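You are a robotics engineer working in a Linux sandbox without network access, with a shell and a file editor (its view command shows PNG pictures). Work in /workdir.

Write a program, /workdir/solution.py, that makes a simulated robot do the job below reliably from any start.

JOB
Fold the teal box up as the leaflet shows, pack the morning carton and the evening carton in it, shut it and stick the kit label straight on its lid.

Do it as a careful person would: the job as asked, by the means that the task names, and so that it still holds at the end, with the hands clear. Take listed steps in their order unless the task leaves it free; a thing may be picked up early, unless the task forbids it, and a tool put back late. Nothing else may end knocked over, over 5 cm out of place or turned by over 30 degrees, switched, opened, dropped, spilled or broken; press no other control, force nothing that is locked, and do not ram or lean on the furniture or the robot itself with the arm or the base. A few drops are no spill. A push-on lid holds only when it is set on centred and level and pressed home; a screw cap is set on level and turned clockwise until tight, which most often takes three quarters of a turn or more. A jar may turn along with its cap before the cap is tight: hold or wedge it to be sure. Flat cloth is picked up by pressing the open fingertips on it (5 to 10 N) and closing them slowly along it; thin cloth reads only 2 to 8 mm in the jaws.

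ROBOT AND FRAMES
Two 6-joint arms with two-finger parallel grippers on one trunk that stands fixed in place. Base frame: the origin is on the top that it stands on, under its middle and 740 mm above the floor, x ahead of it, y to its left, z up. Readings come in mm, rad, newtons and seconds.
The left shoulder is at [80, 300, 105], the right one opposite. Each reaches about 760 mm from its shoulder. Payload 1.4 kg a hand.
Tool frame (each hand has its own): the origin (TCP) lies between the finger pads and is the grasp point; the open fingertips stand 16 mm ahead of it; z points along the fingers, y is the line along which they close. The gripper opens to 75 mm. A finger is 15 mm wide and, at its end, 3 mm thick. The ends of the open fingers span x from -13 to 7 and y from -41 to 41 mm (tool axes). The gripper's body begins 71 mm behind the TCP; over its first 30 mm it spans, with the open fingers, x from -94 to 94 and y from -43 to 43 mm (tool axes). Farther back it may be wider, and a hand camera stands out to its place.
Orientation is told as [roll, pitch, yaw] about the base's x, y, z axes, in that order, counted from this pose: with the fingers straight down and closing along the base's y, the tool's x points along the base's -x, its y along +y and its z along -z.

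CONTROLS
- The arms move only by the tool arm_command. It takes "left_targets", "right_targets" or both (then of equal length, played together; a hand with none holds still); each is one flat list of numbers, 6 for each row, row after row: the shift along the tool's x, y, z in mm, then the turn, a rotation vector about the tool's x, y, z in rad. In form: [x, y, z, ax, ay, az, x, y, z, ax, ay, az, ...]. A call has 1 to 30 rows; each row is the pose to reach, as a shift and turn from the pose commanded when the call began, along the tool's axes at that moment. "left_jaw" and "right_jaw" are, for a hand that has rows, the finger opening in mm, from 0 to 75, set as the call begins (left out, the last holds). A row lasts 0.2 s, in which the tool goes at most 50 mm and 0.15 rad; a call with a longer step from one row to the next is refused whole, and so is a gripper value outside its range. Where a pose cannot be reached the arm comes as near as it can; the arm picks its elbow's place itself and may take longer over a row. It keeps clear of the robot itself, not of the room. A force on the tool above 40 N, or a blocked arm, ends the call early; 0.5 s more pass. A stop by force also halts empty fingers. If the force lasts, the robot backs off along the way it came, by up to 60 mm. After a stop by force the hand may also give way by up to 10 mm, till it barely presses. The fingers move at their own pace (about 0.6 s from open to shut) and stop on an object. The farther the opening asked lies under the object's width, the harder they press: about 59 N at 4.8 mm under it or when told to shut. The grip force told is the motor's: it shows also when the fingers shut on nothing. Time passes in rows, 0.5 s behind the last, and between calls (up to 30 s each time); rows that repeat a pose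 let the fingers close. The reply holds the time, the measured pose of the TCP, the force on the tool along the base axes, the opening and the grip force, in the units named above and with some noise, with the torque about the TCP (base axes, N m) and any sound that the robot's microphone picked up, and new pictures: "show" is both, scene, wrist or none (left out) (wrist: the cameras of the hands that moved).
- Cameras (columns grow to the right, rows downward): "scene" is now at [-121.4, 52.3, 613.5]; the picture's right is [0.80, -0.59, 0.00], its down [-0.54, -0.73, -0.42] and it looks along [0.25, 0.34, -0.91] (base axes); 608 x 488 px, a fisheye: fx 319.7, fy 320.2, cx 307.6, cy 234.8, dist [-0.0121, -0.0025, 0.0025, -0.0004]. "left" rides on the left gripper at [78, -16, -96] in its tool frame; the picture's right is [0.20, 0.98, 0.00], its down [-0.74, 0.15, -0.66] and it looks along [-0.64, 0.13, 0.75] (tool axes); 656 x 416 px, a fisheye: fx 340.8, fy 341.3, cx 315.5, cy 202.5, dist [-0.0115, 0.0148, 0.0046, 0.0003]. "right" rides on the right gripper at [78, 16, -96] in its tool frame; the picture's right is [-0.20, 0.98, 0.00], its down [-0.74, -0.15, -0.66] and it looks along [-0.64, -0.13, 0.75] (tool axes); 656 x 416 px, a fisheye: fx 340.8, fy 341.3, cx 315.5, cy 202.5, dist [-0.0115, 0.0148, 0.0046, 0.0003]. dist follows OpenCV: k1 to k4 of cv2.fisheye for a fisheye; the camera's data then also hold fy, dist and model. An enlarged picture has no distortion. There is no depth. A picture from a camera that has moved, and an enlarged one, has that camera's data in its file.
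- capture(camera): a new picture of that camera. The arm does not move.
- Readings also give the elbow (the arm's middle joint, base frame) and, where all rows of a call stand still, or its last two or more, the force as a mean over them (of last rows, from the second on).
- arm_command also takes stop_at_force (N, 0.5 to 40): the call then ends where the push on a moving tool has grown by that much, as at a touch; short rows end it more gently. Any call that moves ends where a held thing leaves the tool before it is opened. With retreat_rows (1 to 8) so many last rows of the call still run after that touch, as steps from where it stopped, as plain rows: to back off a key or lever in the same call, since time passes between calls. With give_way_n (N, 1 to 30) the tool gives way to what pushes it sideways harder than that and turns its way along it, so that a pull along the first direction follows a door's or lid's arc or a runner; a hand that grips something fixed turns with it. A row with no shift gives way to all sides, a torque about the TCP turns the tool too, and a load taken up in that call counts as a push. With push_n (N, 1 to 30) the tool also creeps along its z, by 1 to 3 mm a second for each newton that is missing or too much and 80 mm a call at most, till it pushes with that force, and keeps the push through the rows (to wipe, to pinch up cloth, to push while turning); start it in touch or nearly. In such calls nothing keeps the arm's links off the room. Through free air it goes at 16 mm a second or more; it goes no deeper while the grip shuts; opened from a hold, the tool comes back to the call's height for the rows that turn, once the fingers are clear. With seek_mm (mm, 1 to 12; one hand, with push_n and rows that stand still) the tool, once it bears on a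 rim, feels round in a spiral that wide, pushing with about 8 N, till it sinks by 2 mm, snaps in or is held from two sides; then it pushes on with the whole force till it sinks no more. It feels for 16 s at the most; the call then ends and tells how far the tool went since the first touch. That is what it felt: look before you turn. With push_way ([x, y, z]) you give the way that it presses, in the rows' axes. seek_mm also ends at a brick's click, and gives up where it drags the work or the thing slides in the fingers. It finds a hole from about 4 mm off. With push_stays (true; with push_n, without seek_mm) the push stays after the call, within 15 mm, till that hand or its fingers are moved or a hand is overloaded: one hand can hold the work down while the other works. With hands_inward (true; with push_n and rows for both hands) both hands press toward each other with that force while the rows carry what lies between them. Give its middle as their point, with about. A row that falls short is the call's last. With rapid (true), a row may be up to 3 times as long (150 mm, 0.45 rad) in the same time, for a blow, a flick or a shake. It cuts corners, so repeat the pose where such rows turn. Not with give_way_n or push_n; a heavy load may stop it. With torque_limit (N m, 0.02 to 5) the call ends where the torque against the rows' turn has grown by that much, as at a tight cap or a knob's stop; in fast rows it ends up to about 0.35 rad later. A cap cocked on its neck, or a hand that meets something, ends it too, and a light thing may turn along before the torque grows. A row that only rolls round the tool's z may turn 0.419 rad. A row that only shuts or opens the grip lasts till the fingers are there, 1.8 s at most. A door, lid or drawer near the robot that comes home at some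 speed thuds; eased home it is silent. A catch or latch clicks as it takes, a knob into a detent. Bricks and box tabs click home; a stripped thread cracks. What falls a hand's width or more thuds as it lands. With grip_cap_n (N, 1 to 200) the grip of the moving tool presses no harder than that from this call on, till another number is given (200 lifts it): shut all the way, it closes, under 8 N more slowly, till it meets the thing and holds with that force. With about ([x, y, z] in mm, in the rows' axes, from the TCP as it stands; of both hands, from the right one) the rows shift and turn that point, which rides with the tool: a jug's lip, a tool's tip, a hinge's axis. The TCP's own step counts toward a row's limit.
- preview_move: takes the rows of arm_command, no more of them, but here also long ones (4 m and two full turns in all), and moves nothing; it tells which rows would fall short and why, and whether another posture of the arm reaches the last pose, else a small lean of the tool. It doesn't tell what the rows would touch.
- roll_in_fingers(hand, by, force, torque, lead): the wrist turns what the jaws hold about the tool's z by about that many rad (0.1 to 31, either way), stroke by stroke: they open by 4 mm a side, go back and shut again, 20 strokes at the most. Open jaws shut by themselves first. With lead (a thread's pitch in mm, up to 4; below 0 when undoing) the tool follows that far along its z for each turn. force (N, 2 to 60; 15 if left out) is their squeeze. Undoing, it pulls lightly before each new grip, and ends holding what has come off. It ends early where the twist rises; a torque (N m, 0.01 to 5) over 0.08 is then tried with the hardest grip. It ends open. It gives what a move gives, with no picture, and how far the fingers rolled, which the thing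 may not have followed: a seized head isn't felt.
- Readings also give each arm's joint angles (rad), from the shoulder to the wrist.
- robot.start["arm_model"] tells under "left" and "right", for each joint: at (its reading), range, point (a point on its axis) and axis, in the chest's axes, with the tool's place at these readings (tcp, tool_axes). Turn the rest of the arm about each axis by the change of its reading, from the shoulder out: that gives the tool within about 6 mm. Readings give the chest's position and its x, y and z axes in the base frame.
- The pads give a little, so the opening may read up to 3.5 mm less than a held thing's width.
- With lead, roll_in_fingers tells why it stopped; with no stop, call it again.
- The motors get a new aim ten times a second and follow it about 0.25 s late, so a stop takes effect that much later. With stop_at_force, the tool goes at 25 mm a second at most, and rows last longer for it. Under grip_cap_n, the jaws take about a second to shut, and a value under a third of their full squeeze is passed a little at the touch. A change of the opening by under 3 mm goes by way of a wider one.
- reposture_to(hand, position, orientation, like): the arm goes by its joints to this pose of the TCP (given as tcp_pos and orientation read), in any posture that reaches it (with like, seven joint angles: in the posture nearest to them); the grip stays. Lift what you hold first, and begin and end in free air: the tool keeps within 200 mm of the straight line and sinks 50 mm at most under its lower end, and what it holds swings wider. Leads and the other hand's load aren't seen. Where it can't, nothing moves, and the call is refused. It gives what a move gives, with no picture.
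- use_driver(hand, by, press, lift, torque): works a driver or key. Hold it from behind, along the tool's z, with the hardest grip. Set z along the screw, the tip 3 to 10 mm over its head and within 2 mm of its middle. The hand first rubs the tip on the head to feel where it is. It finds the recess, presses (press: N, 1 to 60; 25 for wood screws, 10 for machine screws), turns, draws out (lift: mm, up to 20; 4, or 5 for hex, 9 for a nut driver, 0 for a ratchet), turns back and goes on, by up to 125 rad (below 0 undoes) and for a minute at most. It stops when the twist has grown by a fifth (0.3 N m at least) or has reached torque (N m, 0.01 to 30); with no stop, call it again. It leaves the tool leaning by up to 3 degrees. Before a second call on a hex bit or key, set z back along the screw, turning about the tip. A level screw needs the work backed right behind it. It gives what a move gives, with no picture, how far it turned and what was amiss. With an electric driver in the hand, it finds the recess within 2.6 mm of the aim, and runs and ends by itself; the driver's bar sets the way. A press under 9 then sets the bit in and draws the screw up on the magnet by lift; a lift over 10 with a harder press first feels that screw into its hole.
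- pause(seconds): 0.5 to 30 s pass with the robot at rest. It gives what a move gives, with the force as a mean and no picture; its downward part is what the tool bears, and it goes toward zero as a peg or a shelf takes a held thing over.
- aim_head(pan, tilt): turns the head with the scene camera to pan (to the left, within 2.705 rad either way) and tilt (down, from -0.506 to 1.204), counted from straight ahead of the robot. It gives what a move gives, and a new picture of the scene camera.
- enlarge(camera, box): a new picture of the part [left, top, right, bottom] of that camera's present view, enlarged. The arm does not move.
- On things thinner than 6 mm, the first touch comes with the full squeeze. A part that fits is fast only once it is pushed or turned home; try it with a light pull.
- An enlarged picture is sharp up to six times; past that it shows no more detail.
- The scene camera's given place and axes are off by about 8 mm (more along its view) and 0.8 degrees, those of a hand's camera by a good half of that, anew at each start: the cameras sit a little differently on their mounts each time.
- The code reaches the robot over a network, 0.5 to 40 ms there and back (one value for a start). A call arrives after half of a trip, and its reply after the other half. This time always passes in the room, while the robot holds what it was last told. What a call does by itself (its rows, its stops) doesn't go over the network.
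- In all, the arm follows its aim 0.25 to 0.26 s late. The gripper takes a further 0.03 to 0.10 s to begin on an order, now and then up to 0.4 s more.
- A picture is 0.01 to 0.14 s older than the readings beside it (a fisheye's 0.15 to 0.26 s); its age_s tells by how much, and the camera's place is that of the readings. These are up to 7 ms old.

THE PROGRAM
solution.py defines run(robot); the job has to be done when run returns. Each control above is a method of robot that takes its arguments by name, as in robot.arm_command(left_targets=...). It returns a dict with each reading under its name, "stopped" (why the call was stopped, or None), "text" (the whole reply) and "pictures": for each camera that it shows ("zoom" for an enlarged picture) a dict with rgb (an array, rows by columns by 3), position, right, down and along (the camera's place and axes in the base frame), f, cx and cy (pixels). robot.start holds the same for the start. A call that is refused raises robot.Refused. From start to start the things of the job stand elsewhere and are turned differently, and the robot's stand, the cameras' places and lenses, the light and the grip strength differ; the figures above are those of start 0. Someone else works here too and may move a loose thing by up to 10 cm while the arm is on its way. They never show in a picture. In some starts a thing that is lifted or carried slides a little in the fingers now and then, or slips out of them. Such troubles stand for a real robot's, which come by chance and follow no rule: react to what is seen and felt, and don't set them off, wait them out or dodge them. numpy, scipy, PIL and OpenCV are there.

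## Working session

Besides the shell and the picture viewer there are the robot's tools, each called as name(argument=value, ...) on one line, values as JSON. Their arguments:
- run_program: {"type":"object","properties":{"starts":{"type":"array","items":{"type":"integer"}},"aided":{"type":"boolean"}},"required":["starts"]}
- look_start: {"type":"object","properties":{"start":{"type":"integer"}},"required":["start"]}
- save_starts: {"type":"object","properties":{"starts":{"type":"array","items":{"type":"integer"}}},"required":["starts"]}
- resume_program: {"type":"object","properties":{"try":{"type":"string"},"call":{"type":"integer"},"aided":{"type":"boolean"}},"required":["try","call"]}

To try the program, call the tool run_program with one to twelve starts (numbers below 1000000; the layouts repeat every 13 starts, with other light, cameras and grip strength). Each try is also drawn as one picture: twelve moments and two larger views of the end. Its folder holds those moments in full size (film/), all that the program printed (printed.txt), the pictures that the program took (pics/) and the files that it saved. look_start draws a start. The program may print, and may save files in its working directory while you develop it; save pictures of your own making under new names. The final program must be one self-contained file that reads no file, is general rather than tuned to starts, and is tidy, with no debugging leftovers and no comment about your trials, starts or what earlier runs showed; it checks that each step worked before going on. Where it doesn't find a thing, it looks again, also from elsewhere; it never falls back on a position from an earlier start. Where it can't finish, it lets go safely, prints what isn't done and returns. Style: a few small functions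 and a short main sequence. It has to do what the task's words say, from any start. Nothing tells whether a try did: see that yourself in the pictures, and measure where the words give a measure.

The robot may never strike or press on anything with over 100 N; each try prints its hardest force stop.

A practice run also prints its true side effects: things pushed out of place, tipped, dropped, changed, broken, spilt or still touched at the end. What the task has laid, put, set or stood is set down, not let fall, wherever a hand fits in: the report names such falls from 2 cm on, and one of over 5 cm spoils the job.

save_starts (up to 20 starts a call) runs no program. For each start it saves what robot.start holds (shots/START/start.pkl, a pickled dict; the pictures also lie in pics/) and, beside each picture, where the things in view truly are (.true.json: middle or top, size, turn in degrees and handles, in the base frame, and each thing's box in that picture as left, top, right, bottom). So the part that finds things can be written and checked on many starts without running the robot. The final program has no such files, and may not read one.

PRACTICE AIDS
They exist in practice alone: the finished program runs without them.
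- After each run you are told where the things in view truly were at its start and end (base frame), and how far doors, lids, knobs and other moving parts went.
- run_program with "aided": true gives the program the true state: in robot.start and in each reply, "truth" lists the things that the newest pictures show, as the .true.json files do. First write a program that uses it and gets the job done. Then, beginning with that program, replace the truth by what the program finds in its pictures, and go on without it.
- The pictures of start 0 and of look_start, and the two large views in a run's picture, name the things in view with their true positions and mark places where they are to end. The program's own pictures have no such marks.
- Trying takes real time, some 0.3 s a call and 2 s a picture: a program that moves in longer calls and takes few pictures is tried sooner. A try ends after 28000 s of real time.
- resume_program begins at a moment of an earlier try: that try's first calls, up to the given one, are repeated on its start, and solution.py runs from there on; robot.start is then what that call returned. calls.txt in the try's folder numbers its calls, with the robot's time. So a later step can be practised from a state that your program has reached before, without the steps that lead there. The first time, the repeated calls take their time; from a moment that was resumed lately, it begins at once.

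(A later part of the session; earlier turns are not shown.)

run_program(starts=[0,5,7,10,12,4,1], aided=true)

```text
start 0: the program ran to its end; ended at 454 s after 227 calls; force stops 0; side effects: none; picture: runs/066_start0/film.png
truly, at the start (base frame, mm): teal box middle [231.0, 252.0, 2.0], turned 76.0 degrees; morning carton middle [290.0, -126.0, 9.0], turned 3.0 degrees; teal box inside top [227.0, 253.0, 3.0], turned 76.0 degrees; evening carton middle [86.0, -130.0, 9.0], turned -33.0 degrees; kit label middle [52.0, 531.0, 75.0], turned 52.0 degrees; teal box right front ear middle [335.0, 337.0, 2.0], turned to -0.0 degrees (shut 90.0, open 0.0); teal box front wall middle [310.0, 233.0, 2.0], turned to 0.0 degrees (shut 90.0, open 0.0); teal box right outer wall middle [260.0, 367.0, 2.0], turned to -0.0 degrees (shut 90.0, open 0.0); teal box right wall top middle [268.0, 399.0, 2.0], turned to -0.0 degrees (shut 90.0, open 0.0); teal box right inner wall middle [276.0, 430.0, 2.0], turned to -0.0 degrees (shut 90.0, open 0.0); teal box left front ear middle [282.0, 129.0, 2.0], turned to -0.0 degrees (shut 90.0, open 0.0); teal box right back ear middle [180.0, 376.0, 2.0], turned to 0.0 degrees (shut 90.0, open 0.0); teal box back wall middle [153.0, 272.0, 2.0], turned to -0.0 degrees (shut 90.0, open 0.0); teal box left outer wall middle [203.0, 138.0, 2.0], turned to -0.0 degrees (shut 90.0, open 0.0); teal box left wall top middle [194.0, 106.0, 2.0], turned to -0.0 degrees (shut 90.0, open 0.0); teal box left back ear middle [128.0, 168.0, 2.0], turned to 0.0 degrees (shut 90.0, open 0.0)
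truly, at the end (base frame, mm): teal box middle [222.0, 174.0, 2.0], turned -112.0 degrees; morning carton middle [290.0, -126.0, 9.0], turned 3.0 degrees; teal box inside top [226.0, 172.0, 3.0], turned -112.0 degrees; evening carton middle [86.0, -130.0, 9.0], turned -33.0 degrees; kit label middle [52.0, 531.0, 75.0], turned 52.0 degrees; teal box left inner wall middle [292.0, 343.0, 2.0], turned to 0.1 degrees (shut 90.0, open 0.0); teal box left wall top middle [280.0, 314.0, 2.0], turned to -0.1 degrees (shut 90.0, open 0.0); teal box left outer wall middle [267.0, 283.0, 2.0], turned to 0.0 degrees (shut 90.0, open 0.0); teal box left back ear middle [337.0, 243.0, 2.0], turned to 0.0 degrees (shut 90.0, open 0.0); teal box left front ear middle [190.0, 304.0, 2.0], turned to 0.0 degrees (shut 90.0, open 0.0); teal box left lid wing middle [408.0, 204.0, 2.0], turned to 0.0 degrees (shut 90.0, open 0.0); teal box back wall middle [297.0, 143.0, 2.0], turned to 0.6 degrees (shut 90.0, open 0.0); teal box front wall middle [148.0, 205.0, 2.0], turned to 0.1 degrees (shut 90.0, open 0.0); teal box lid middle [371.0, 113.0, 2.0], turned to -1.0 degrees (shut 90.0, open 0.0); red tray middle [150.0, -640.0, 18.0], turned 90.0 degrees; teal box tuck flap middle [441.0, 84.0, 1.0], turned to -0.4 degrees (shut 90.0, open 0.0)
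truly, parts that move: teal box right front ear turns from 90 (shut) to 0 (open) degrees: -0 at the start, -0 to 0.1 on the way, 0.1 at the end; teal box front wall turns from 90 (shut) to 0 (open) degrees: 0 at the start, -0.1 to 0.1 on the way, 0.1 at the end; teal box right outer wall turns from 90 (shut) to 0 (open) degrees: -0 at the start, -0.3 to 0.1 on the way, 0 at the end; teal box right wall top turns from 90 (shut) to 0 (open) degrees: -0 at the start, -0.1 to -0 on the way, -0.1 at the end; teal box right inner wall turns from 90 (shut) to 0 (open) degrees: -0 at the start, -0 to -0 on the way, -0 at the end; teal box left front ear turns from 90 (shut) to 0 (open) degrees: -0 at the start, -0 to -0 on the way, 0 at the end; teal box right back ear turns from 90 (shut) to 0 (open) degrees: 0 at the start, 0 to 0.1 on the way, 0.1 at the end; teal box back wall turns from 90 (shut) to 0 (open) degrees: -0 at the start, -0 to 13 on the way, 0.6 at the end

start 5: the program ran to its end; ended at 308 s after 168 calls; force stops 0; side effects: none; picture: runs/066_start5/film.png
truly, at the start (base frame, mm): teal box middle [173.0, 134.0, 2.0], turned 104.0 degrees; morning carton middle [195.0, -190.0, 9.0], turned 50.0 degrees; teal box inside top [169.0, 133.0, 3.0], turned 104.0 degrees; evening carton middle [31.0, -116.0, 9.0], turned -81.0 degrees; kit label middle [139.0, 497.0, 75.0], turned 99.0 degrees; teal box right front ear middle [223.0, 257.0, 2.0], turned to -0.0 degrees (shut 90.0, open 0.0); teal box front wall middle [251.0, 154.0, 2.0], turned to 0.0 degrees (shut 90.0, open 0.0); teal box right outer wall middle [144.0, 248.0, 2.0], turned to -0.0 degrees (shut 90.0, open 0.0); teal box right wall top middle [136.0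, 280.0, 2.0], turned to -0.0 degrees (shut 90.0, open 0.0); teal box right inner wall middle [128.0, 311.0, 2.0], turned to -0.0 degrees (shut 90.0, open 0.0); teal box left front ear middle [276.0, 49.0, 2.0], turned to -0.0 degrees (shut 90.0, open 0.0); teal box left inner wall middle [217.0, -43.0, 2.0], turned to -0.0 degrees (shut 90.0, open 0.0); teal box right back ear middle [69.0, 219.0, 2.0], turned to 0.0 degrees (shut 90.0, open 0.0); teal box left outer wall middle [201.0, 19.0, 2.0], turned to -0.0 degrees (shut 90.0, open 0.0); teal box left wall top middle [209.0, -12.0, 2.0], turned to -0.0 degrees (shut 90.0, open 0.0); label feeder middle [99.0, 490.0, 38.0], turned 99.0 degrees
truly, at the end (base frame, mm): teal box middle [194.0, 205.0, 2.0], turned -113.0 degrees; morning carton middle [195.0, -190.0, 9.0], turned 50.0 degrees; teal box inside top [197.0, 203.0, 3.0], turned -113.0 degrees; evening carton middle [31.0, -116.0, 9.0], turned -81.0 degrees; kit label middle [139.0, 497.0, 75.0], turned 99.0 degrees; teal box left inner wall middle [264.0, 373.0, 2.0], turned to -0.3 degrees (shut 90.0, open 0.0); teal box left wall top middle [252.0, 344.0, 2.0], turned to -0.2 degrees (shut 90.0, open 0.0); teal box left outer wall middle [239.0, 313.0, 2.0], turned to 0.2 degrees (shut 90.0, open 0.0); teal box left back ear middle [308.0, 273.0, 2.0], turned to 0.0 degrees (shut 90.0, open 0.0); teal box left front ear middle [162.0, 334.0, 2.0], turned to 0.0 degrees (shut 90.0, open 0.0); teal box left lid wing middle [380.0, 234.0, 2.0], turned to 0.0 degrees (shut 90.0, open 0.0); label feeder middle [99.0, 490.0, 38.0], turned 99.0 degrees; teal box back wall middle [269.0, 173.0, 2.0], turned to 0.1 degrees (shut 90.0, open 0.0); teal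 box lid middle [342.0, 143.0, 2.0], turned to 0.3 degrees (shut 90.0, open 0.0); teal box front wall middle [119.0, 236.0, 2.0], turned to 0.0 degrees (shut 90.0, open 0.0); teal box tuck flap middle [412.0, 114.0, 2.0], turned to 0.0 degrees (shut 90.0, open 0.0)
truly, parts that move: teal box right front ear turns from 90 (shut) to 0 (open) degrees: -0 at the start, -0.1 to 0.1 on the way, 0.1 at the end; teal box front wall turns from 90 (shut) to 0 (open) degrees: 0 at the start, 0 to 0 on the way, 0 at the end; teal box right outer wall turns from 90 (shut) to 0 (open) degrees: -0 at the start, -0 to 0.1 on the way, 0 at the end; teal box right wall top turns from 90 (shut) to 0 (open) degrees: -0 at the start, -0 to -0 on the way, 0 at the end; teal box right inner wall turns from 90 (shut) to 0 (open) degrees: -0 at the start, -0 to -0 on the way, -0 at the end; teal box left front ear turns from 90 (shut) to 0 (open) degrees: -0 at the start, -0 to -0 on the way, 0 at the end; teal box left inner wall turns from 90 (shut) to 0 (open) degrees: -0 at the start, -1.6 to -0 on the way, -0.3 at the end; teal box right back ear turns from 90 (shut) to 0 (open) degrees: 0 at the start, 0 to 0.1 on the way, 0.1 at the end

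start 7: the program ran to its end; ended at 244 s after 138 calls; force stops 0; side effects: tk box is still touched; picture: runs/066_start7/film.png
truly, at the start (base frame, mm): teal box middle [190.0, 196.0, 2.0], turned 79.0 degrees; morning carton middle [204.0, -224.0, 9.0], turned -160.0 degrees; teal box inside top [186.0, 197.0, 3.0], turned 79.0 degrees; evening carton middle [51.0, -125.0, 9.0], turned -166.0 degrees; kit label middle [224.0, 475.0, 75.0], turned 93.0 degrees; teal box right front ear middle [288.0, 287.0, 2.0], turned to -0.0 degrees (shut 90.0, open 0.0); teal box front wall middle [269.0, 181.0, 2.0], turned to -0.0 degrees (shut 90.0, open 0.0); teal box right wall top middle [218.0, 345.0, 2.0], turned to -0.0 degrees (shut 90.0, open 0.0); teal box right outer wall middle [212.0, 312.0, 2.0], turned to 0.0 degrees (shut 90.0, open 0.0); teal box right inner wall middle [224.0, 376.0, 2.0], turned to -0.0 degrees (shut 90.0, open 0.0); teal box right back ear middle [132.0, 317.0, 2.0], turned to 0.0 degrees (shut 90.0, open 0.0); teal box left front ear middle [248.0, 76.0, 2.0], turned to -0.0 degrees (shut 90.0, open 0.0); label feeder middle [184.0, 472.0, 38.0], turned 93.0 degrees; teal box back wall middle [110.0, 212.0, 2.0], turned to 0.0 degrees (shut 90.0, open 0.0); teal box left outer wall middle [168.0, 81.0, 2.0], turned to -0.0 degrees (shut 90.0, open 0.0); teal box left wall top middle [162.0, 48.0, 2.0], turned to -0.0 degrees (shut 90.0, open 0.0)
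truly, at the end (base frame, mm): teal box middle [211.0, 180.0, 2.0], turned -108.0 degrees; morning carton middle [204.0, -224.0, 9.0], turned -160.0 degrees; teal box inside top [215.0, 178.0, 3.0], turned -108.0 degrees; evening carton middle [51.0, -125.0, 9.0], turned -166.0 degrees; kit label middle [224.0, 475.0, 75.0], turned 93.0 degrees; teal box front wall middle [134.0, 205.0, 2.0], turned to 0.0 degrees (shut 90.0, open 0.0); teal box left outer wall middle [248.0, 292.0, 2.0], turned to 0.2 degrees (shut 90.0, open 0.0); teal box back wall middle [288.0, 154.0, 2.0], turned to 0.0 degrees (shut 90.0, open 0.0); teal box left front ear middle [169.0, 307.0, 2.0], turned to 0.2 degrees (shut 90.0, open 0.0); teal box left back ear middle [320.0, 257.0, 2.0], turned to 0.3 degrees (shut 90.0, open 0.0); teal box left wall top middle [258.0, 323.0, 2.0], turned to -0.2 degrees (shut 90.0, open 0.0); teal box right outer wall middle [174.0, 68.0, 2.0], turned to 0.0 degrees (shut 90.0, open 0.0); teal box right front ear middle [102.0, 102.0, 2.0], turned to 0.1 degrees (shut 90.0, open 0.0); teal box left inner wall middle [268.0, 353.0, 2.0], turned to -0.1 degrees (shut 90.0, open 0.0); teal box right back ear middle [253.0, 53.0, 2.0], turned to 0.1 degrees (shut 90.0, open 0.0); teal box lid middle [364.0, 130.0, 1.0], turned to -0.1 degrees (shut 90.0, open 0.0)
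truly, parts that move: teal box right front ear turns from 90 (shut) to 0 (open) degrees: -0 at the start, -0 to 0.1 on the way, 0.1 at the end; teal box front wall turns from 90 (shut) to 0 (open) degrees: -0 at the start, -0.1 to -0 on the way, 0 at the end; teal box right wall top turns from 90 (shut) to 0 (open) degrees: -0 at the start, -0 to -0 on the way, 0 at the end; teal box right outer wall turns from 90 (shut) to 0 (open) degrees: 0 at the start, -0.1 to 0.1 on the way, 0 at the end; teal box right inner wall turns from 90 (shut) to 0 (open) degrees: -0 at the start, -0 to -0 on the way, 0 at the end; teal box right back ear turns from 90 (shut) to 0 (open) degrees: 0 at the start, 0 to 0.1 on the way, 0.1 at the end; teal box left front ear turns from 90 (shut) to 0 (open) degrees: -0 at the start, -0 to 0.2 on the way, 0.2 at the end; teal box back wall turns from 90 (shut) to 0 (open) degrees: 0 at the start, 0 to 1.4 on the way, 0 at the end

start 10: the program ran to its end; ended at 400 s after 207 calls; force stops 0; side effects: none; picture: runs/066_start10/film.png
truly, at the start (base frame, mm): teal box middle [262.0, -20.0, 2.0], turned 93.0 degrees; morning carton middle [205.0, -449.0, 9.0], turned 78.0 degrees; teal box inside top [258.0, -20.0, 3.0], turned 93.0 degrees; evening carton middle [261.0, -321.0, 9.0], turned 141.0 degrees; kit label middle [266.0, 375.0, 75.0], turned 127.0 degrees; label feeder middle [234.0, 351.0, 38.0], turned 127.0 degrees; teal box left inner wall middle [273.0, -202.0, 2.0], turned to -0.0 degrees (shut 90.0, open 0.0); teal box left wall top middle [271.0, -170.0, 2.0], turned to -0.0 degrees (shut 90.0, open 0.0); teal box left front ear middle [348.0, -122.0, 2.0], turned to -0.0 degrees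 (shut 90.0, open 0.0); teal box right inner wall middle [251.0, 163.0, 2.0], turned to -0.0 degrees (shut 90.0, open 0.0); teal box left outer wall middle [269.0, -138.0, 2.0], turned to -0.0 degrees (shut 90.0, open 0.0); teal box right front ear middle [335.0, 92.0, 2.0], turned to -0.0 degrees (shut 90.0, open 0.0); teal box right wall top middle [253.0, 131.0, 2.0], turned to -0.0 degrees (shut 90.0, open 0.0); teal box right outer wall middle [255.0, 98.0, 2.0], turned to -0.0 degrees (shut 90.0, open 0.0); teal box left back ear middle [189.0, -132.0, 2.0], turned to 0.0 degrees (shut 90.0, open 0.0); teal box front wall middle [342.0, -15.0, 2.0], turned to 0.0 degrees (shut 90.0, open 0.0)
truly, at the end (base frame, mm): teal box middle [248.0, 20.0, 2.0], turned -117.0 degrees; morning carton middle [205.0, -449.0, 9.0], turned 78.0 degrees; teal box inside top [252.0, 18.0, 3.0], turned -117.0 degrees; evening carton middle [261.0, -321.0, 9.0], turned 141.0 degrees; kit label middle [266.0, 375.0, 75.0], turned 127.0 degrees; label feeder middle [234.0, 351.0, 38.0], turned 127.0 degrees; teal box left inner wall middle [332.0, 183.0, 2.0], turned to 0.0 degrees (shut 90.0, open 0.0); teal box left wall top middle [317.0, 154.0, 2.0], turned to -0.1 degrees (shut 90.0, open 0.0); teal box right lid wing middle [346.0, -141.0, 2.0], turned to 1.2 degrees (shut 90.0, open 0.0); teal box left front ear middle [227.0, 152.0, 2.0], turned to 0.0 degrees (shut 90.0, open 0.0); teal box left outer wall middle [302.0, 125.0, 2.0], turned to 0.0 degrees (shut 90.0, open 0.0); teal box right back ear middle [270.0, -112.0, 2.0], turned to 0.1 degrees (shut 90.0, open 0.0); teal box right inner wall middle [165.0, -143.0, 2.0], turned to 0.0 degrees (shut 90.0, open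 0.0); teal box right wall top middle [180.0, -114.0, 2.0], turned to -0.0 degrees (shut 90.0, open 0.0); teal box left back ear middle [368.0, 79.0, 2.0], turned to 0.0 degrees (shut 90.0, open 0.0); teal box tuck flap middle [459.0, -88.0, 1.0], turned to -0.0 degrees (shut 90.0, open 0.0)
truly, parts that move: teal box left inner wall turns from 90 (shut) to 0 (open) degrees: -0 at the start, -4.2 to -0 on the way, 0 at the end; teal box left wall top turns from 90 (shut) to 0 (open) degrees: -0 at the start, -5.7 to -0 on the way, -0.1 at the end; teal box left front ear turns from 90 (shut) to 0 (open) degrees: -0 at the start, -0 to -0 on the way, 0 at the end; teal box right inner wall turns from 90 (shut) to 0 (open) degrees: -0 at the start, -0 to 0.1 on the way, 0 at the end; teal box left outer wall turns from 90 (shut) to 0 (open) degrees: -0 at the start, -4.4 to -0 on the way, 0 at the end; teal box right front ear turns from 90 (shut) to 0 (open) degrees: -0 at the start, -0 to 0.3 on the way, 0.2 at the end; teal box right wall top turns from 90 (shut) to 0 (open) degrees: -0 at the start, -0 to 0.1 on the way, -0 at the end; teal box right outer wall turns from 90 (shut) to 0 (open) degrees: -0 at the start, -0 to 0.4 on the way, 0 at the end

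start 12: the program ran to its end; ended at 414 s after 207 calls; force stops 0; side effects: none; picture: runs/066_start12/film.png
truly, at the start (base frame, mm): teal box middle [167.0, 159.0, 2.0], turned 84.0 degrees; morning carton middle [244.0, -248.0, 9.0], turned 177.0 degrees; teal box inside top [163.0, 159.0, 3.0], turned 84.0 degrees; evening carton middle [140.0, -160.0, 9.0], turned -37.0 degrees; kit label middle [170.0, 506.0, 75.0], turned 116.0 degrees; teal box right front ear middle [257.0, 258.0, 2.0], turned to -0.0 degrees (shut 90.0, open 0.0); teal box front wall middle [247.0, 151.0, 2.0], turned to 0.0 degrees (shut 90.0, open 0.0); teal box right wall top middle [182.0, 309.0, 2.0], turned to -0.0 degrees (shut 90.0, open 0.0); teal box right inner wall middle [185.0, 341.0, 2.0], turned to -0.0 degrees (shut 90.0, open 0.0); teal box right outer wall middle [179.0, 276.0, 2.0], turned to -0.0 degrees (shut 90.0, open 0.0); teal box left front ear middle [236.0, 44.0, 2.0], turned to -0.0 degrees (shut 90.0, open 0.0); teal box right back ear middle [99.0, 274.0, 2.0], turned to 0.0 degrees (shut 90.0, open 0.0); label feeder middle [134.0, 488.0, 38.0], turned 116.0 degrees; teal box back wall middle [86.0, 167.0, 2.0], turned to -0.0 degrees (shut 90.0, open 0.0); teal box left outer wall middle [155.0, 42.0, 2.0], turned to -0.0 degrees (shut 90.0, open 0.0); teal box left inner wall middle [149.0, -23.0, 2.0], turned to -0.0 degrees (shut 90.0, open 0.0)
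truly, at the end (base frame, mm): teal box middle [202.0, 188.0, 2.0], turned -102.0 degrees; morning carton middle [244.0, -248.0, 9.0], turned 177.0 degrees; teal box inside top [205.0, 187.0, 3.0], turned -102.0 degrees; evening carton middle [140.0, -160.0, 9.0], turned -37.0 degrees; kit label middle [170.0, 506.0, 75.0], turned 116.0 degrees; teal box left inner wall middle [241.0, 366.0, 2.0], turned to 0.0 degrees (shut 90.0, open 0.0); teal box left wall top middle [234.0, 335.0, 2.0], turned to -0.1 degrees (shut 90.0, open 0.0); teal box left back ear middle [302.0, 276.0, 2.0], turned to 0.0 degrees (shut 90.0, open 0.0); teal box left outer wall middle [227.0, 303.0, 2.0], turned to 0.0 degrees (shut 90.0, open 0.0); teal box left lid wing middle [380.0, 249.0, 2.0], turned to 0.0 degrees (shut 90.0, open 0.0); label feeder middle [134.0, 488.0, 38.0], turned 116.0 degrees; teal box left front ear middle [147.0, 310.0, 2.0], turned to 0.1 degrees (shut 90.0, open 0.0); teal box back wall middle [281.0, 170.0, 2.0], turned to 0.0 degrees (shut 90.0, open 0.0); teal box lid middle [358.0, 153.0, 2.0], turned to 0.3 degrees (shut 90.0, open 0.0); teal box tuck flap middle [432.0, 137.0, 2.0], turned to 0.3 degrees (shut 90.0, open 0.0); teal box front wall middle [123.0, 205.0, 2.0], turned to 0.1 degrees (shut 90.0, open 0.0)
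truly, parts that move: teal box right front ear turns from 90 (shut) to 0 (open) degrees: -0 at the start, -0.1 to 0.2 on the way, 0 at the end; teal box front wall turns from 90 (shut) to 0 (open) degrees: 0 at the start, -0.1 to 0.1 on the way, 0.1 at the end; teal box right wall top turns from 90 (shut) to 0 (open) degrees: -0 at the start, -0 to -0 on the way, -0 at the end; teal box right inner wall turns from 90 (shut) to 0 (open) degrees: -0 at the start, -0 to -0 on the way, -0 at the end; teal box right outer wall turns from 90 (shut) to 0 (open) degrees: -0 at the start, -0 to 0.1 on the way, 0 at the end; teal box left front ear turns from 90 (shut) to 0 (open) degrees: -0 at the start, -0 to 0.1 on the way, 0.1 at the end; teal box right back ear turns from 90 (shut) to 0 (open) degrees: 0 at the start, 0 to 0.1 on the way, 0.1 at the end; teal box back wall turns from 90 (shut) to 0 (open) degrees: -0 at the start, -0 to 13.5 on the way, 0 at the end

start 4: the program ran to its end; ended at 185 s after 115 calls; force stops 0; side effects: tk box is still touched; picture: runs/066_start4/film.png
truly, at the start (base frame, mm): teal box middle [133.0, -89.0, 2.0], turned -75.0 degrees; morning carton middle [34.0, 162.0, 9.0], turned -162.0 degrees; teal box inside top [137.0, -88.0, 3.0], turned -75.0 degrees; evening carton middle [225.0, 220.0, 9.0], turned -73.0 degrees; kit label middle [243.0, -424.0, 75.0], turned -94.0 degrees; label feeder middle [283.0, -427.0, 38.0], turned -94.0 degrees; teal box right lid wing middle [314.0, -143.0, 2.0], turned to 0.0 degrees (shut 90.0, open 0.0); teal box right back ear middle [238.0, -173.0, 2.0], turned to 0.0 degrees (shut 90.0, open 0.0); teal box right inner wall middle [180.0, -266.0, 2.0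], turned to -0.0 degrees (shut 90.0, open 0.0); teal box right wall top middle [172.0, -235.0, 2.0], turned to -0.0 degrees (shut 90.0, open 0.0); teal box right outer wall middle [163.0, -203.0, 2.0], turned to -0.0 degrees (shut 90.0, open 0.0); teal box tuck flap middle [362.0, -29.0, 2.0], turned to -0.0 degrees (shut 90.0, open 0.0); teal box lid middle [288.0, -48.0, 2.0], turned to -0.0 degrees (shut 90.0, open 0.0); teal box left lid wing middle [264.0, 47.0, 2.0], turned to 0.0 degrees (shut 90.0, open 0.0); box leaflet middle [503.0, -2.0, 133.0], turned -87.0 degrees; teal box back wall middle [212.0, -68.0, 2.0], turned to -0.0 degrees (shut 90.0, open 0.0)
truly, at the end (base frame, mm): teal box middle [144.0, -57.0, 2.0], turned -51.0 degrees; morning carton middle [34.0, 162.0, 9.0], turned -162.0 degrees; teal box inside top [147.0, -55.0, 3.0], turned -51.0 degrees; evening carton middle [225.0, 220.0, 9.0], turned -73.0 degrees; kit label middle [243.0, -424.0, 75.0], turned -94.0 degrees; teal box front wall middle [80.0, -107.0, 2.0], turned to 0.0 degrees (shut 90.0, open 0.0); teal box left lid wing middle [208.0, 120.0, 2.0], turned to 0.5 degrees (shut 90.0, open 0.0); teal box back wall middle [207.0, -7.0, 2.0], turned to 0.4 degrees (shut 90.0, open 0.0); teal box left back ear middle [139.0, 76.0, 2.0], turned to 0.0 degrees (shut 90.0, open 0.0); teal box lid middle [269.0, 43.0, 2.0], turned to -0.6 degrees (shut 90.0, open 0.0); teal box right outer wall middle [217.0, -149.0, 2.0], turned to 0.0 degrees (shut 90.0, open 0.0); teal box left outer wall middle [70.0, 35.0, 2.0], turned to 0.0 degrees (shut 90.0, open 0.0); teal box right front ear middle [148.0, -191.0, 2.0], turned to 0.0 degrees (shut 90.0, open 0.0); teal box left front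 ear middle [14.0, -23.0, 2.0], turned to 0.0 degrees (shut 90.0, open 0.0); teal box right back ear middle [273.0, -92.0, 2.0], turned to 0.0 degrees (shut 90.0, open 0.0); teal box tuck flap middle [328.0, 90.0, 2.0], turned to 0.3 degrees (shut 90.0, open 0.0)
truly, parts that move: teal box right lid wing turns from 90 (shut) to 0 (open) degrees: 0 at the start, 0 to 0.1 on the way, 0 at the end; teal box right back ear turns from 90 (shut) to 0 (open) degrees: 0 at the start, 0 to 0 on the way, 0 at the end; teal box right inner wall turns from 90 (shut) to 0 (open) degrees: -0 at the start, -0 to -0 on the way, 0 at the end; teal box right wall top turns from 90 (shut) to 0 (open) degrees: -0 at the start, -0 to -0 on the way, 0 at the end; teal box right outer wall turns from 90 (shut) to 0 (open) degrees: -0 at the start, -0 to -0 on the way, 0 at the end; teal box tuck flap turns from 90 (shut) to 0 (open) degrees: -0 at the start, -0 to 0.3 on the way, 0.3 at the end; teal box lid turns from 90 (shut) to 0 (open) degrees: -0 at the start, -0.6 to -0 on the way, -0.6 at the end; teal box left lid wing turns from 90 (shut) to 0 (open) degrees: 0 at the start, 0 to 0.5 on the way, 0.5 at the end

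start 1: the program ran to its end; ended at 116 s after 86 calls; force stops 0; side effects: none; picture: runs/066_start1/film.png
truly, at the start (base frame, mm): teal box middle [199.0, -129.0, 2.0], turned 125.0 degrees; morning carton middle [187.0, -470.0, 9.0], turned 18.0 degrees; teal box inside top [196.0, -131.0, 3.0], turned 125.0 degrees; evening carton middle [65.0, -475.0, 9.0], turned 57.0 degrees; kit label middle [228.0, 170.0, 75.0], turned 94.0 degrees; teal box left inner wall middle [304.0, -279.0, 2.0], turned to -0.0 degrees (shut 90.0, open 0.0); teal box left wall top middle [285.0, -253.0, 2.0], turned to -0.0 degrees (shut 90.0, open 0.0); teal box left front ear middle [326.0, -171.0, 2.0], turned to -0.0 degrees (shut 90.0, open 0.0); teal box left outer wall middle [267.0, -226.0, 2.0], turned to -0.0 degrees (shut 90.0, open 0.0); teal box left back ear middle [195.0, -262.0, 2.0], turned to 0.0 degrees (shut 90.0, open 0.0); label feeder middle [188.0, 167.0, 38.0], turned 94.0 degrees; teal box front wall middle [266.0, -83.0, 2.0], turned to 0.0 degrees (shut 90.0, open 0.0); teal box left lid wing middle [124.0, -301.0, 2.0], turned to 0.0 degrees (shut 90.0, open 0.0); teal box back wall middle [133.0, -175.0, 2.0], turned to -0.0 degrees (shut 90.0, open 0.0); teal box lid middle [68.0, -220.0, 2.0], turned to -0.0 degrees (shut 90.0, open 0.0); teal box right front ear middle [203.0, 5.0, 2.0], turned to -0.0 degrees (shut 90.0, open 0.0)
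truly, at the end (base frame, mm): teal box middle [199.0, -129.0, 2.0], turned 125.0 degrees; morning carton middle [187.0, -470.0, 9.0], turned 18.0 degrees; teal box inside top [196.0, -131.0, 3.0], turned 125.0 degrees; evening carton middle [65.0, -475.0, 9.0], turned 57.0 degrees; kit label middle [228.0, 170.0, 75.0], turned 94.0 degrees; teal box left inner wall middle [304.0, -279.0, 2.0], turned to -0.0 degrees (shut 90.0, open 0.0); teal box left wall top middle [285.0, -253.0, 2.0], turned to -0.0 degrees (shut 90.0, open 0.0); teal box left outer wall middle [267.0, -226.0, 2.0], turned to -0.0 degrees (shut 90.0, open 0.0); teal box left back ear middle [195.0, -262.0, 2.0], turned to 0.0 degrees (shut 90.0, open 0.0); teal box left front ear middle [326.0, -171.0, 2.0], turned to -0.0 degrees (shut 90.0, open 0.0); teal box left lid wing middle [124.0, -301.0, 2.0], turned to 0.0 degrees (shut 90.0, open 0.0); label feeder middle [188.0, 167.0, 38.0], turned 94.0 degrees; teal box back wall middle [133.0, -175.0, 2.0], turned to -0.0 degrees (shut 90.0, open 0.0); teal box lid middle [68.0, -220.0, 2.0], turned to -0.0 degrees (shut 90.0, open 0.0); teal box front wall middle [266.0, -83.0, 2.0], turned to 0.0 degrees (shut 90.0, open 0.0); teal box tuck flap middle [5.0, -263.0, 2.0], turned to -0.0 degrees (shut 90.0, open 0.0)
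truly, parts that move: teal box left inner wall turns from 90 (shut) to 0 (open) degrees: -0 at the start, -0 to -0 on the way, -0 at the end; teal box left wall top turns from 90 (shut) to 0 (open) degrees: -0 at the start, -0 to -0 on the way, -0 at the end; teal box left front ear turns from 90 (shut) to 0 (open) degrees: -0 at the start, -0 to -0 on the way, -0 at the end; teal box left outer wall turns from 90 (shut) to 0 (open) degrees: -0 at the start, -0 to -0 on the way, -0 at the end; teal box left back ear turns from 90 (shut) to 0 (open) degrees: 0 at the start, 0 to 0 on the way, 0 at the end; teal box front wall turns from 90 (shut) to 0 (open) degrees: 0 at the start, 0 to 0 on the way, 0 at the end; teal box left lid wing turns from 90 (shut) to 0 (open) degrees: 0 at the start, 0 to 0 on the way, 0 at the end; teal box back wall turns from 90 (shut) to 0 (open) degrees: -0 at the start, -0 to -0 on the way, -0 at the end
```

```bash
cd /workdir/runs; for n in 0 7 4 1; do echo "--- $n"; grep -v -E 'search|^\[[0-9]*\] goal' 066_start$n/out.txt | cut -c1-220 | tail -32; done
```

```text
--- 0
[168] follow 28.0 [-2.   7.   0.9] r:(93.3 176.9 50.4) e(0.6 -7.6 -3.2) F(0.4 -0.1 0.7) w0.1  box[223,174,2]-112/0 
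[169] follow 48.0 [ 1.4 -0.1 -1. ] r:(89.1 152.6 91.1) e(-1.6 -7.3 -3.1) F(0.6 -0.1 0.9) w0.1  box[223,174,2]-112/0 
[170] follow 68.0 [ 0.8 -2.2 -1. ] r:(90.2 112.1 118.7) e(-1.9 -4.7 -1.2) F(0.8 -0.3 1.1) w0.1  box[223,174,2]-112/0 
[171] follow 88.0 [ 1.6  1.  -0.8] r:(90.0 59.6 130.1) e(-2.8 -5.7 0.7) F(0.0 -0.1 0.0) w0.1  box[223,174,2]-112/0 
[178] located q0.99 B(221.9 170.7 -112.4) err(0.6 -0.7 0.0) B1/0 
=== call 179 t=335 real=564 fold_walls
TROUBLE the back panel springs back []
[179] then l:(239.2 19.2 211.9) e(0.6 -0.7 3.2) F(0.1 0.4 -1.1) w0.0 r:(470.8 314.5 210.9) e(-0.2 2.0 2.2) F(0.0 0.1 -0.6) w0.1  box[223,174,2]-112/0 
[180] located q0.99 B(221.8 170.7 -112.4) err(0.7 -0.8 0.0) B-0 B1/0 F0/0 
=== call 181 t=341 real=573 fold_walls
[181] >> bend_back right 14  
[185] bite r:(95.6 198.5 -3.1) e(0.6 1.5 -3.1) F(-1.3 -5.1 0.7) w45.2  box[223,174,2]-112/0 
[186] lifted r:(91.1 187.1 49.1) e(-3.9 3.0 -3.8) F(0.0 -5.3 0.1) w45.2  box[223,174,2]-112/0 B13 lid10 rW4
[188] poked r:(96.7 194.5 24.5) e(1.7 0.2 -0.3) F(-0.1 -0.1 -0.0) w44.8  box[222,174,2]-112/0 
[192] follow 28.0 [-0.9  8.1  0. ] r:(91.9 175.7 50.9) e(-0.9 -8.8 -2.6) F(0.8 0.1 1.0) w0.0  box[222,174,2]-112/0 
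[193] follow 48.0 [-2.3  1.1  1.6] r:(92.3 151.5 87.5) e(0.5 -9.5 -5.8) F(1.4 -0.0 2.2) w0.0  box[222,174,2]-112/0 
[194] follow 68.0 [ 2.4 -3.1 -2.3] r:(87.9 113.1 119.1) e(-1.5 -5.9 -2.6) F(1.3 -0.3 1.3) w0.0  box[222,174,2]-112/0 
[195] follow 88.0 [ 1.8  0.7 -1.1] r:(90.5 59.6 131.3) e(-1.3 -7.1 1.4) F(-0.9 0.5 -1.6) w0.0  box[222,174,2]-112/0 
[202] located q0.99 B(221.7 170.7 -112.5) err(0.3 0.1 -0.1) B1/0 
=== call 203 t=397 real=650 fold_walls
[203] >> bend_back right 14  
[207] bite r:(93.9 198.0 -3.8) e(-1.1 1.0 -3.8) F(-1.1 -5.0 0.9) w45.3  box[222,174,2]-112/0 
[208] lifted r:(90.8 187.3 49.3) e(-4.2 3.2 -3.6) F(-0.4 -5.2 0.1) w45.0  box[222,174,2]-112/0 B13 lid10 rW5
[210] poked r:(95.6 193.4 24.5) e(0.6 -0.8 -0.3) F(-0.1 0.1 0.0) w44.5  box[222,174,2]-112/0 
[214] follow 28.0 [-1.5  7.4  0.6] r:(93.9 176.7 52.5) e(1.2 -7.8 -1.0) F(0.2 -0.2 0.1) w0.0  box[222,174,2]-112/0 
[215] follow 48.0 [ 1.2 -0.9 -0.9] r:(91.0 153.4 93.5) e(-0.2 -6.9 -0.4) F(-0.3 -0.0 -0.5) w0.0  box[222,174,2]-112/0 
[216] follow 68.0 [ 1.3 -1.2 -1.1] r:(89.9 111.1 119.2) e(-2.4 -5.2 -0.4) F(0.5 -0.2 0.5) w0.0  box[222,174,2]-112/0 
[217] follow 88.0 [ 1.1  0.5 -0.6] r:(89.9 60.4 128.8) e(-3.7 -5.3 -0.2) F(0.5 -0.2 0.6) w0.0  box[222,174,2]-112/0 
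[224] located q0.99 B(221.6 170.7 -112.6) err(0.3 -0.0 -0.2) B1/1 
=== call 225 t=453 real=739 fold_walls
TROUBLE the back panel springs back []
[225] then l:(237.0 18.3 211.8) e(-1.7 -1.2 3.2) F(0.6 0.5 -1.6) w0.0 r:(472.0 313.9 209.5) e(2.0 -0.1 0.8) F(-0.4 0.1 -0.3) w0.0  box[222,174,2]-112/0 
--- 7
[9] borders [296 296 296 296 300 300 296 296 296 296 296 296 296 300 304 312 616 616 312 296 296] walls 0  
[43] sights 11 of 11  
[77] sights 11 of 11  
[78] located q0.66 B(176.0 200.1 80.1) err(1.3 14.6 1.0)  
[79] calibrated 0.79  
[84] borders [296 296 296 300 304 304 304 308 308 312 312 316 316 320 324 325 326 327 328 328 332] walls 0  
[85] located q0.98 B(197.0 189.4 76.4) err(-5.1 -8.2 -2.6)  
gauge (-1.6 2.1 -2.6)
=== call 86 t=100 real=195 fold_walls
[89] pushed 26 [258.4 168.3 116.9] l:(182.0 -154.7 3.3) e(0.1 -5.0 0.6) F(-0.3 -0.6 -0.1) w0.0  box[258,203,2]115/0 
[92] located q0.98 B(265.2 193.1 112.7) err(-1.1 0.6 -0.7)  
[94] pushed 23 [320.6 207.8 148.3] l:(188.7 -132.6 -8.4) e(-2.2 -6.5 -0.1) F(0.1 -0.1 -0.7) w0.0  box[294,235,2]152/0 lO-2
[97] located q0.98 B(301.9 223.3 148.7) err(0.5 0.8 -0.8)  
[100] pushed 26 [250.2  77.8 177. ] l:(-86.1 80.8 2.4) e(-2.6 0.7 1.4) F(-0.7 1.4 -3.6) w0.0  box[248,90,2]-179/0 
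[103] located q0.99 B(249.3 80.3 177.8) err(0.9 0.7 -0.7)  
[106] pushed 26 [ 199.9  128.  -139.7] l:(118.1 -133.6 -9.7) e(-3.4 -2.5 -1.9) F(-0.5 -0.4 0.5) w0.0  box[192,135,5]-135/2 
[109] located q0.98 B(194.7 128.1 -138.2) err(1.3 -0.9 -0.7)  
[111] pushed 8 [ 224.7   96.4 -130.3] l:(-64.0 -15.4 14.2) e(24.3 43.3 14.0) F(-6.5 -2.5 -1.1) w0.0  box[192,135,2]-135/0  <110:left hand out of reach, approached as far as the arm can: row 28 (row 28: the arm would meet
[114] located q0.98 B(194.7 128.1 -138.2) err(1.3 -0.9 -0.7)  
[116] pushed 10 [ 202.6  132.4 -123.3] r:(-4.7 240.4 -9.0) e(-8.9 2.9 0.1) F(-0.2 -0.4 -1.1) w0.1  box[206,147,2]-120/0 
[119] located q0.99 B(209.9 139.3 -122.7) err(0.9 -0.5 -0.1)  
[121] pushed 8 [ 211.7   85.  -117.2] l:(94.3 -61.8 13.0) e(9.8 0.1 10.8) F(-1.8 1.5 -0.6) w0.0  box[206,147,2]-120/0 
[124] located q0.99 B(209.7 139.2 -122.7) err(1.0 -0.6 -0.1)  
TROUBLE the left hand is blocked ['lay_out', 'push_blank', 'move']
[126] then l:(184.1 -49.9 13.2) e(14.7 -23.2 11.1) F(-0.4 12.1 36.3) w0.0 r:(372.6 382.4 211.1) e(-2.2 -2.1 2.4) F(0.1 1.1 -1.1) w0.1  box[206,147,2]-120/0 
[128] located q0.99 B(209.5 139.2 -122.7) err(1.1 -0.8 -0.1) B-0 B1/0 F0/-0 
[130] pushed 9 [ 208.1  180.3 -113.1] r:(61.0 172.6 3.1) e(-3.1 2.1 1.3) F(-0.6 -0.5 -0.7) w0.1  box[211,180,2]-108/0 
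[133] located q0.99 B(217.0 171.4 -111.1) err(1.1 0.1 -0.5)  
=== call 134 t=237 real=412 fold_walls
[134] >> bend_back right 15  
TROUBLE the left hand is blocked ['bend_back', 'hold', 'move']
[136] then l:(21.7 -7.2 8.1) e(26.7 2.8 3.3) F(-10.8 -0.2 -55.5) w0.0 r:(476.0 304.4 208.3) e(-1.1 -1.7 -0.4) F(0.2 0.2 -0.0) w0.1  box[211,180,2]-108/0 
--- 4
[9] borders [616 616 616 616 616 444 440 436 436 433 428 424 424 420 420 420 550 616 616 616 616] walls 11  
[43] sights 9 of 11  
[77] sights 11 of 11  
[78] located q0.98 B(151.0 -95.5 -74.7) err(11.0 15.7 0.3)  
[79] calibrated 0.77  
[84] borders [616 616 616 616 616 420 415 412 412 411 410 408 404 404 404 412 616 616 616 616 616] walls 11  
[85] located q0.98 B(132.2 -90.0 -76.2) err(0.8 -1.1 -1.2)  
gauge (1.1 1.8 -1.2)
=== call 86 t=96 real=186 fold_walls
[88] pushed 16 [130.8 -75.2 -51.3] r:(-48.6 246.0 3.7) e(-4.1 -0.1 0.8) F(-0.6 0.1 -0.6) w0.1  box[126,-69,2]-51/0 
[91] located q0.98 B(125.3 -69.6 -52.2) err(0.4 -0.7 0.0)  
=== call 92 t=115 real=219 fold_walls
[92] >> bend_back left 2  
[96] bite l:(98.1 197.2 1.3) e(3.1 0.2 1.3) F(-3.4 -4.8 -2.6) w45.3  box[126,-68,2]-51/0 
[97] lifted l:(91.6 168.6 55.1) e(-3.4 -15.5 2.1) F(-0.2 -1.2 0.1) w45.0  box[126,-69,2]-51/0 
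TROUBLE the finger slipped off the card's edge ['bend_back', 'poke']
[97] then l:(81.0 149.6 62.9) e(-2.7 -15.4 3.5) F(-0.2 -1.2 0.1) w45.0 r:(-5.6 -11.4 4.9) e(-0.6 -1.4 0.1) F(0.1 0.2 -12.0) w0.1  box[126,-69,2]-51/0 
[102] located q0.98 B(125.2 -69.7 -52.2) err(-0.4 -0.2 0.0) B0 B0/0 F2/0 
[104] pushed 4 [146.8 -59.5 -51.3] l:(15.0 -97.7 2.6) e(0.1 -3.8 0.3) F(-0.3 1.6 -1.0) w0.0  box[143,-58,2]-51/0 
[107] located q0.98 B(143.2 -58.6 -52.5) err(-0.2 -0.7 -0.2)  
=== call 108 t=168 real=299 fold_walls
[108] >> bend_back left 7  
[112] bite l:(96.3 197.7 1.5) e(1.3 0.7 1.5) F(-3.1 -4.8 -2.6) w45.7  box[144,-57,2]-51/0 
[113] lifted l:(92.5 169.2 53.0) e(-2.5 -14.9 0.1) F(-0.2 -1.4 -0.2) w45.4  box[144,-57,2]-51/0 
TROUBLE the finger slipped off the card's edge ['bend_back', 'poke']
[113] then l:(81.9 150.1 60.8) e(-1.8 -14.9 1.4) F(-0.2 -1.4 -0.2) w45.4 r:(-5.2 -10.9 5.0) e(-0.3 -0.9 0.1) F(-0.1 0.1 -12.5) w0.1  box[144,-57,2]-51/0 
--- 1
[44] then l:(-330.1 387.7 207.5) e(1.1 3.9 -1.3) F(0.1 -0.8 0.6) w74.8 r:(331.7 -385.0 205.8) e(0.4 -1.3 -2.9) F(-0.8 0.5 1.4) w75.0  box[199,-129,2]125/0 
[84] then l:(-334.3 387.9 209.1) e(-3.0 4.2 0.4) F(0.0 -0.6 0.4) w74.8 r:(331.7 -385.2 206.5) e(0.5 -1.4 -2.3) F(-0.6 0.5 1.1) w75.0  box[199,-129,2]125/0 
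```

```bash
cd /workdir/runs; grep -E 'sights|TROUBLE' 066_start1/out.txt | cut -c1-200; for n in 0 5 10 12; do echo "--- $n"; grep -E 'calibrated|gauge|borders|TROUBLE|bite|lifted|>>|follow 28|=== call 8[0-9]' 066_start$n/out.txt | cut -c1-150 | head -13; grep -A1 -E 'borders' 066_start$n/out.txt | grep located; grep goal 066_start$n/out.txt | tail -1; done
```

```text
TROUBLE not to be seen: evening ['survey', 'search']
TROUBLE not to be seen: evening ['survey', 'search']
--- 0
[16] borders [356 360 360 360 360 360 360 360 360 360 360 360 360 360 360 360 360 360 360 360 360] walls 0  
[86] calibrated 0.76  
[98] borders [364 364 364 364 364 364 364 364 364 364 364 364 364 364 364 364 364 364 364 364 364] walls 0  
gauge (-1.5 -1.4 -0.4)
[135] >> bend_back right 14  
[139] bite r:(95.4 196.9 -3.5) e(0.4 -0.1 -3.5) F(-1.1 -5.0 -0.1) w45.3  box[223,174,2]-112/0 
[140] lifted r:(91.7 186.2 48.8) e(-3.3 2.1 -4.1) F(-0.6 -5.1 -0.6) w45.4  box[223,174,2]-112/0 B13 lid10 rW4
[146] follow 28.0 [-1.3  8.3  0.3] r:(93.5 175.6 52.5) e(0.8 -8.9 -1.1) F(0.1 0.1 0.2) w0.0  box[223,174,2]-112/0 
[157] >> bend_back right 14  
[161] bite r:(95.0 197.4 -3.2) e(0.0 0.4 -3.2) F(-1.8 -4.9 -0.5) w45.2  box[223,174,2]-112/0 
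[162] lifted r:(91.7 186.4 49.7) e(-3.3 2.3 -3.2) F(-0.7 -5.1 -0.7) w45.2  box[223,174,2]-112/0 B13 lid10 rW5
[168] follow 28.0 [-2.   7.   0.9] r:(93.3 176.9 50.4) e(0.6 -7.6 -3.2) F(0.4 -0.1 0.7) w0.1  box[223,174,2]-112/0 
TROUBLE the back panel springs back []
[99] located q0.98 B(231.3 249.0 75.6) err(-2.9 -1.0 -0.4)  
[180] goal [ 255.1  141.7 -104.3] 14 now 14  
--- 5
[16] borders [300 300 300 304 304 304 304 304 304 304 308 316 316 308 308 312 312 312 312 312 312] walls 0  
[86] calibrated 0.68  
[98] borders [316 316 320 320 320 320 320 320 320 320 320 324 324 324 324 324 324 324 324 324 324] walls 0  
gauge (6.2 -2.0 -0.6)
TROUBLE a pose was out of reach ['lay_out', 'push_blank', 'travel']
[134] >> bend_back right 15  
[150] >> bend_back right 15  
TROUBLE the back panel springs back []
[99] located q0.98 B(180.5 130.3 103.4) err(-5.4 -6.4 -0.6)  
[133] goal [ 212.9  193.1 -111.7] 12 now 11  
--- 10
[9] borders [380 380 380 380 379 379 378 377 376 376 375 374 373 373 372 372 372 372 372 372 372] walls 0  
[79] calibrated 0.83  
[84] borders [364 364 364 364 364 364 364 365 365 365 366 366 367 367 367 368 368 368 368 368 368] walls 0  
gauge (1.1 -0.4 -0.5)
=== call 86 t=95 real=201 fold_walls
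[115] >> bend_back right 11  
[119] bite r:(100.1 194.8 -3.7) e(5.1 -2.2 -3.7) F(-2.7 -4.7 -1.9) w46.1  box[249,20,2]-117/0 
[120] lifted r:(100.5 185.2 48.3) e(5.5 1.2 -4.6) F(-2.1 -5.0 -1.2) w45.8  box[249,20,2]-117/0 B14 lid10 rW6
[126] follow 28.0 [-1.3  8.7  0.3] r:(94.2 175.3 53.5) e(1.5 -9.2 -0.1) F(-0.2 0.0 -0.2) w0.0  box[249,20,2]-117/0 
[137] >> bend_back right 11  
[141] bite r:(99.0 196.0 -3.8) e(4.0 -1.0 -3.8) F(-1.8 -4.8 -0.1) w44.9  box[249,20,2]-117/0 
[142] lifted r:(98.9 185.6 48.8) e(3.9 1.5 -4.1) F(-2.0 -5.0 -1.3) w44.9  box[249,20,2]-117/0 B14 lid11 rW6
[148] follow 28.0 [-2.9  7.5  1.5] r:(95.7 176.5 52.1) e(3.0 -8.0 -1.4) F(-1.0 -0.3 -2.1) w0.2  box[249,20,2]-117/0 
[85] located q0.98 B(262.9 -22.6 92.5) err(-2.6 -0.8 -0.5)  
[160] goal [ 243.8   41.4 -119.6] 13 now 11  
--- 12
[16] borders [316 316 316 316 316 316 316 316 316 316 316 316 320 320 320 320 320 320 320 320 320] walls 0  
[86] calibrated 0.73  
[98] borders [304 304 304 304 304 304 304 304 304 304 304 304 304 304 304 304 304 304 304 304 304] walls 0  
gauge (-9.8 -1.0 0.1)
[130] >> bend_back right 12  
[134] bite r:(96.7 197.2 -0.5) e(1.7 0.2 -0.5) F(-1.8 -4.5 0.4) w45.8  box[171,102,2]-131/0 
[135] lifted r:(96.0 187.4 50.9) e(1.0 3.3 -2.0) F(-0.8 -5.0 -0.2) w45.8  box[171,102,2]-131/0 B14 lid11 rW7
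[141] follow 28.0 [ 0.9  5.  -1. ] r:(91.8 179.1 54.7) e(-0.9 -5.4 1.2) F(-0.2 -0.1 -0.8) w0.0  box[171,102,2]-131/0 
[152] >> bend_back right 12  
[156] bite r:(95.5 196.9 -0.4) e(0.5 -0.1 -0.4) F(-2.0 -4.5 -0.1) w45.7  box[171,102,2]-131/0 
[157] lifted r:(89.5 166.8 54.4) e(-5.5 -17.3 1.4) F(0.6 -0.9 0.9) w45.4  box[171,102,2]-131/0 
TROUBLE the finger slipped off the card's edge ['bend_back', 'poke']
[173] >> bend_back right 11  
[99] located q0.98 B(157.0 158.2 84.1) err(-1.9 9.9 0.1)  
[172] goal [ 193.7  184.6 -102.3] 9 now 11  
```

```bash
cd /workdir; ls runs | grep -E 'start(4|6|11)' | tr '\n' ' '; grep -l "def poke" dev_v1/*.py; grep -h -A22 "def poke" dev_v1/fold.py | head -60; for r in runs/01[89]_start4 runs/02[0-3]_start4; do [ -f $r/out.txt ] && { echo $r; head -12 $r/out.txt | cut -c1-170; }; done
```

```text
002_start4 013_start4 015_start4 016_start4 017_start4 060_start4 061_start4 062_start4 063_start4 064_start4 066_start4 dev_v1/fold.py
def poke(arm, hinge, flat, length, stance, finger, lift, push, top):
    """Bends a panel up from the table: one open finger presses against its cut edge and takes it along by friction."""
    point = (CORNER[0], finger * OPEN / 2, CORNER[2])

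    def at(angle, shifted=(0, 0, 0), force=(0, 0, 0)):
        return arm.at(hinge + length * ray(flat, Z, angle) + shifted, stance, point, force)

    def lifting(angle, share=1):
        force = lift * min(1, angle / 10) * ray(flat, Z, angle + 90) - push * ray(flat, Z, angle)
        return at(angle, bitten, share * force)

    arm.travel(at(0, 7 * flat + 40 * Z), jaw=OPEN)
    for _ in range(3):
        arm.move(*[at(0, 7 * flat + z * Z) for z in (20, 10, 5, 2)], at(0, 7 * flat, -Z), at(0, 4 * flat, -Z - flat),
                 at(0, flat, -Z - 2 * flat), at(0, force=-1.5 * Z - push * flat), rest=1)
        bitten = arm.where(point, true_pose(arm.hand, arm.errors, arm.q)) - hinge - length * flat
        note(arm.rig, "bite", arm, point=point)  # dev
        arm.move(*[lifting(angle) for angle in np.r_[0:6:1.5, 6:top + 1:3]])
        stuck = np.dot(arm.felt, arm.push) > 0.6 * np.dot(arm.push, arm.push)
        note(arm.rig, f"lifted {stuck}", arm, point=point)  # dev
        arm.move(*[lifting(top * (0.4 + 0.6 * share), share) for share in (0.8, 0.6, 0.4, 0.2, 0)], at(0.4 * top, 9 * flat))
        if stuck:
            arm.rise(25)
```

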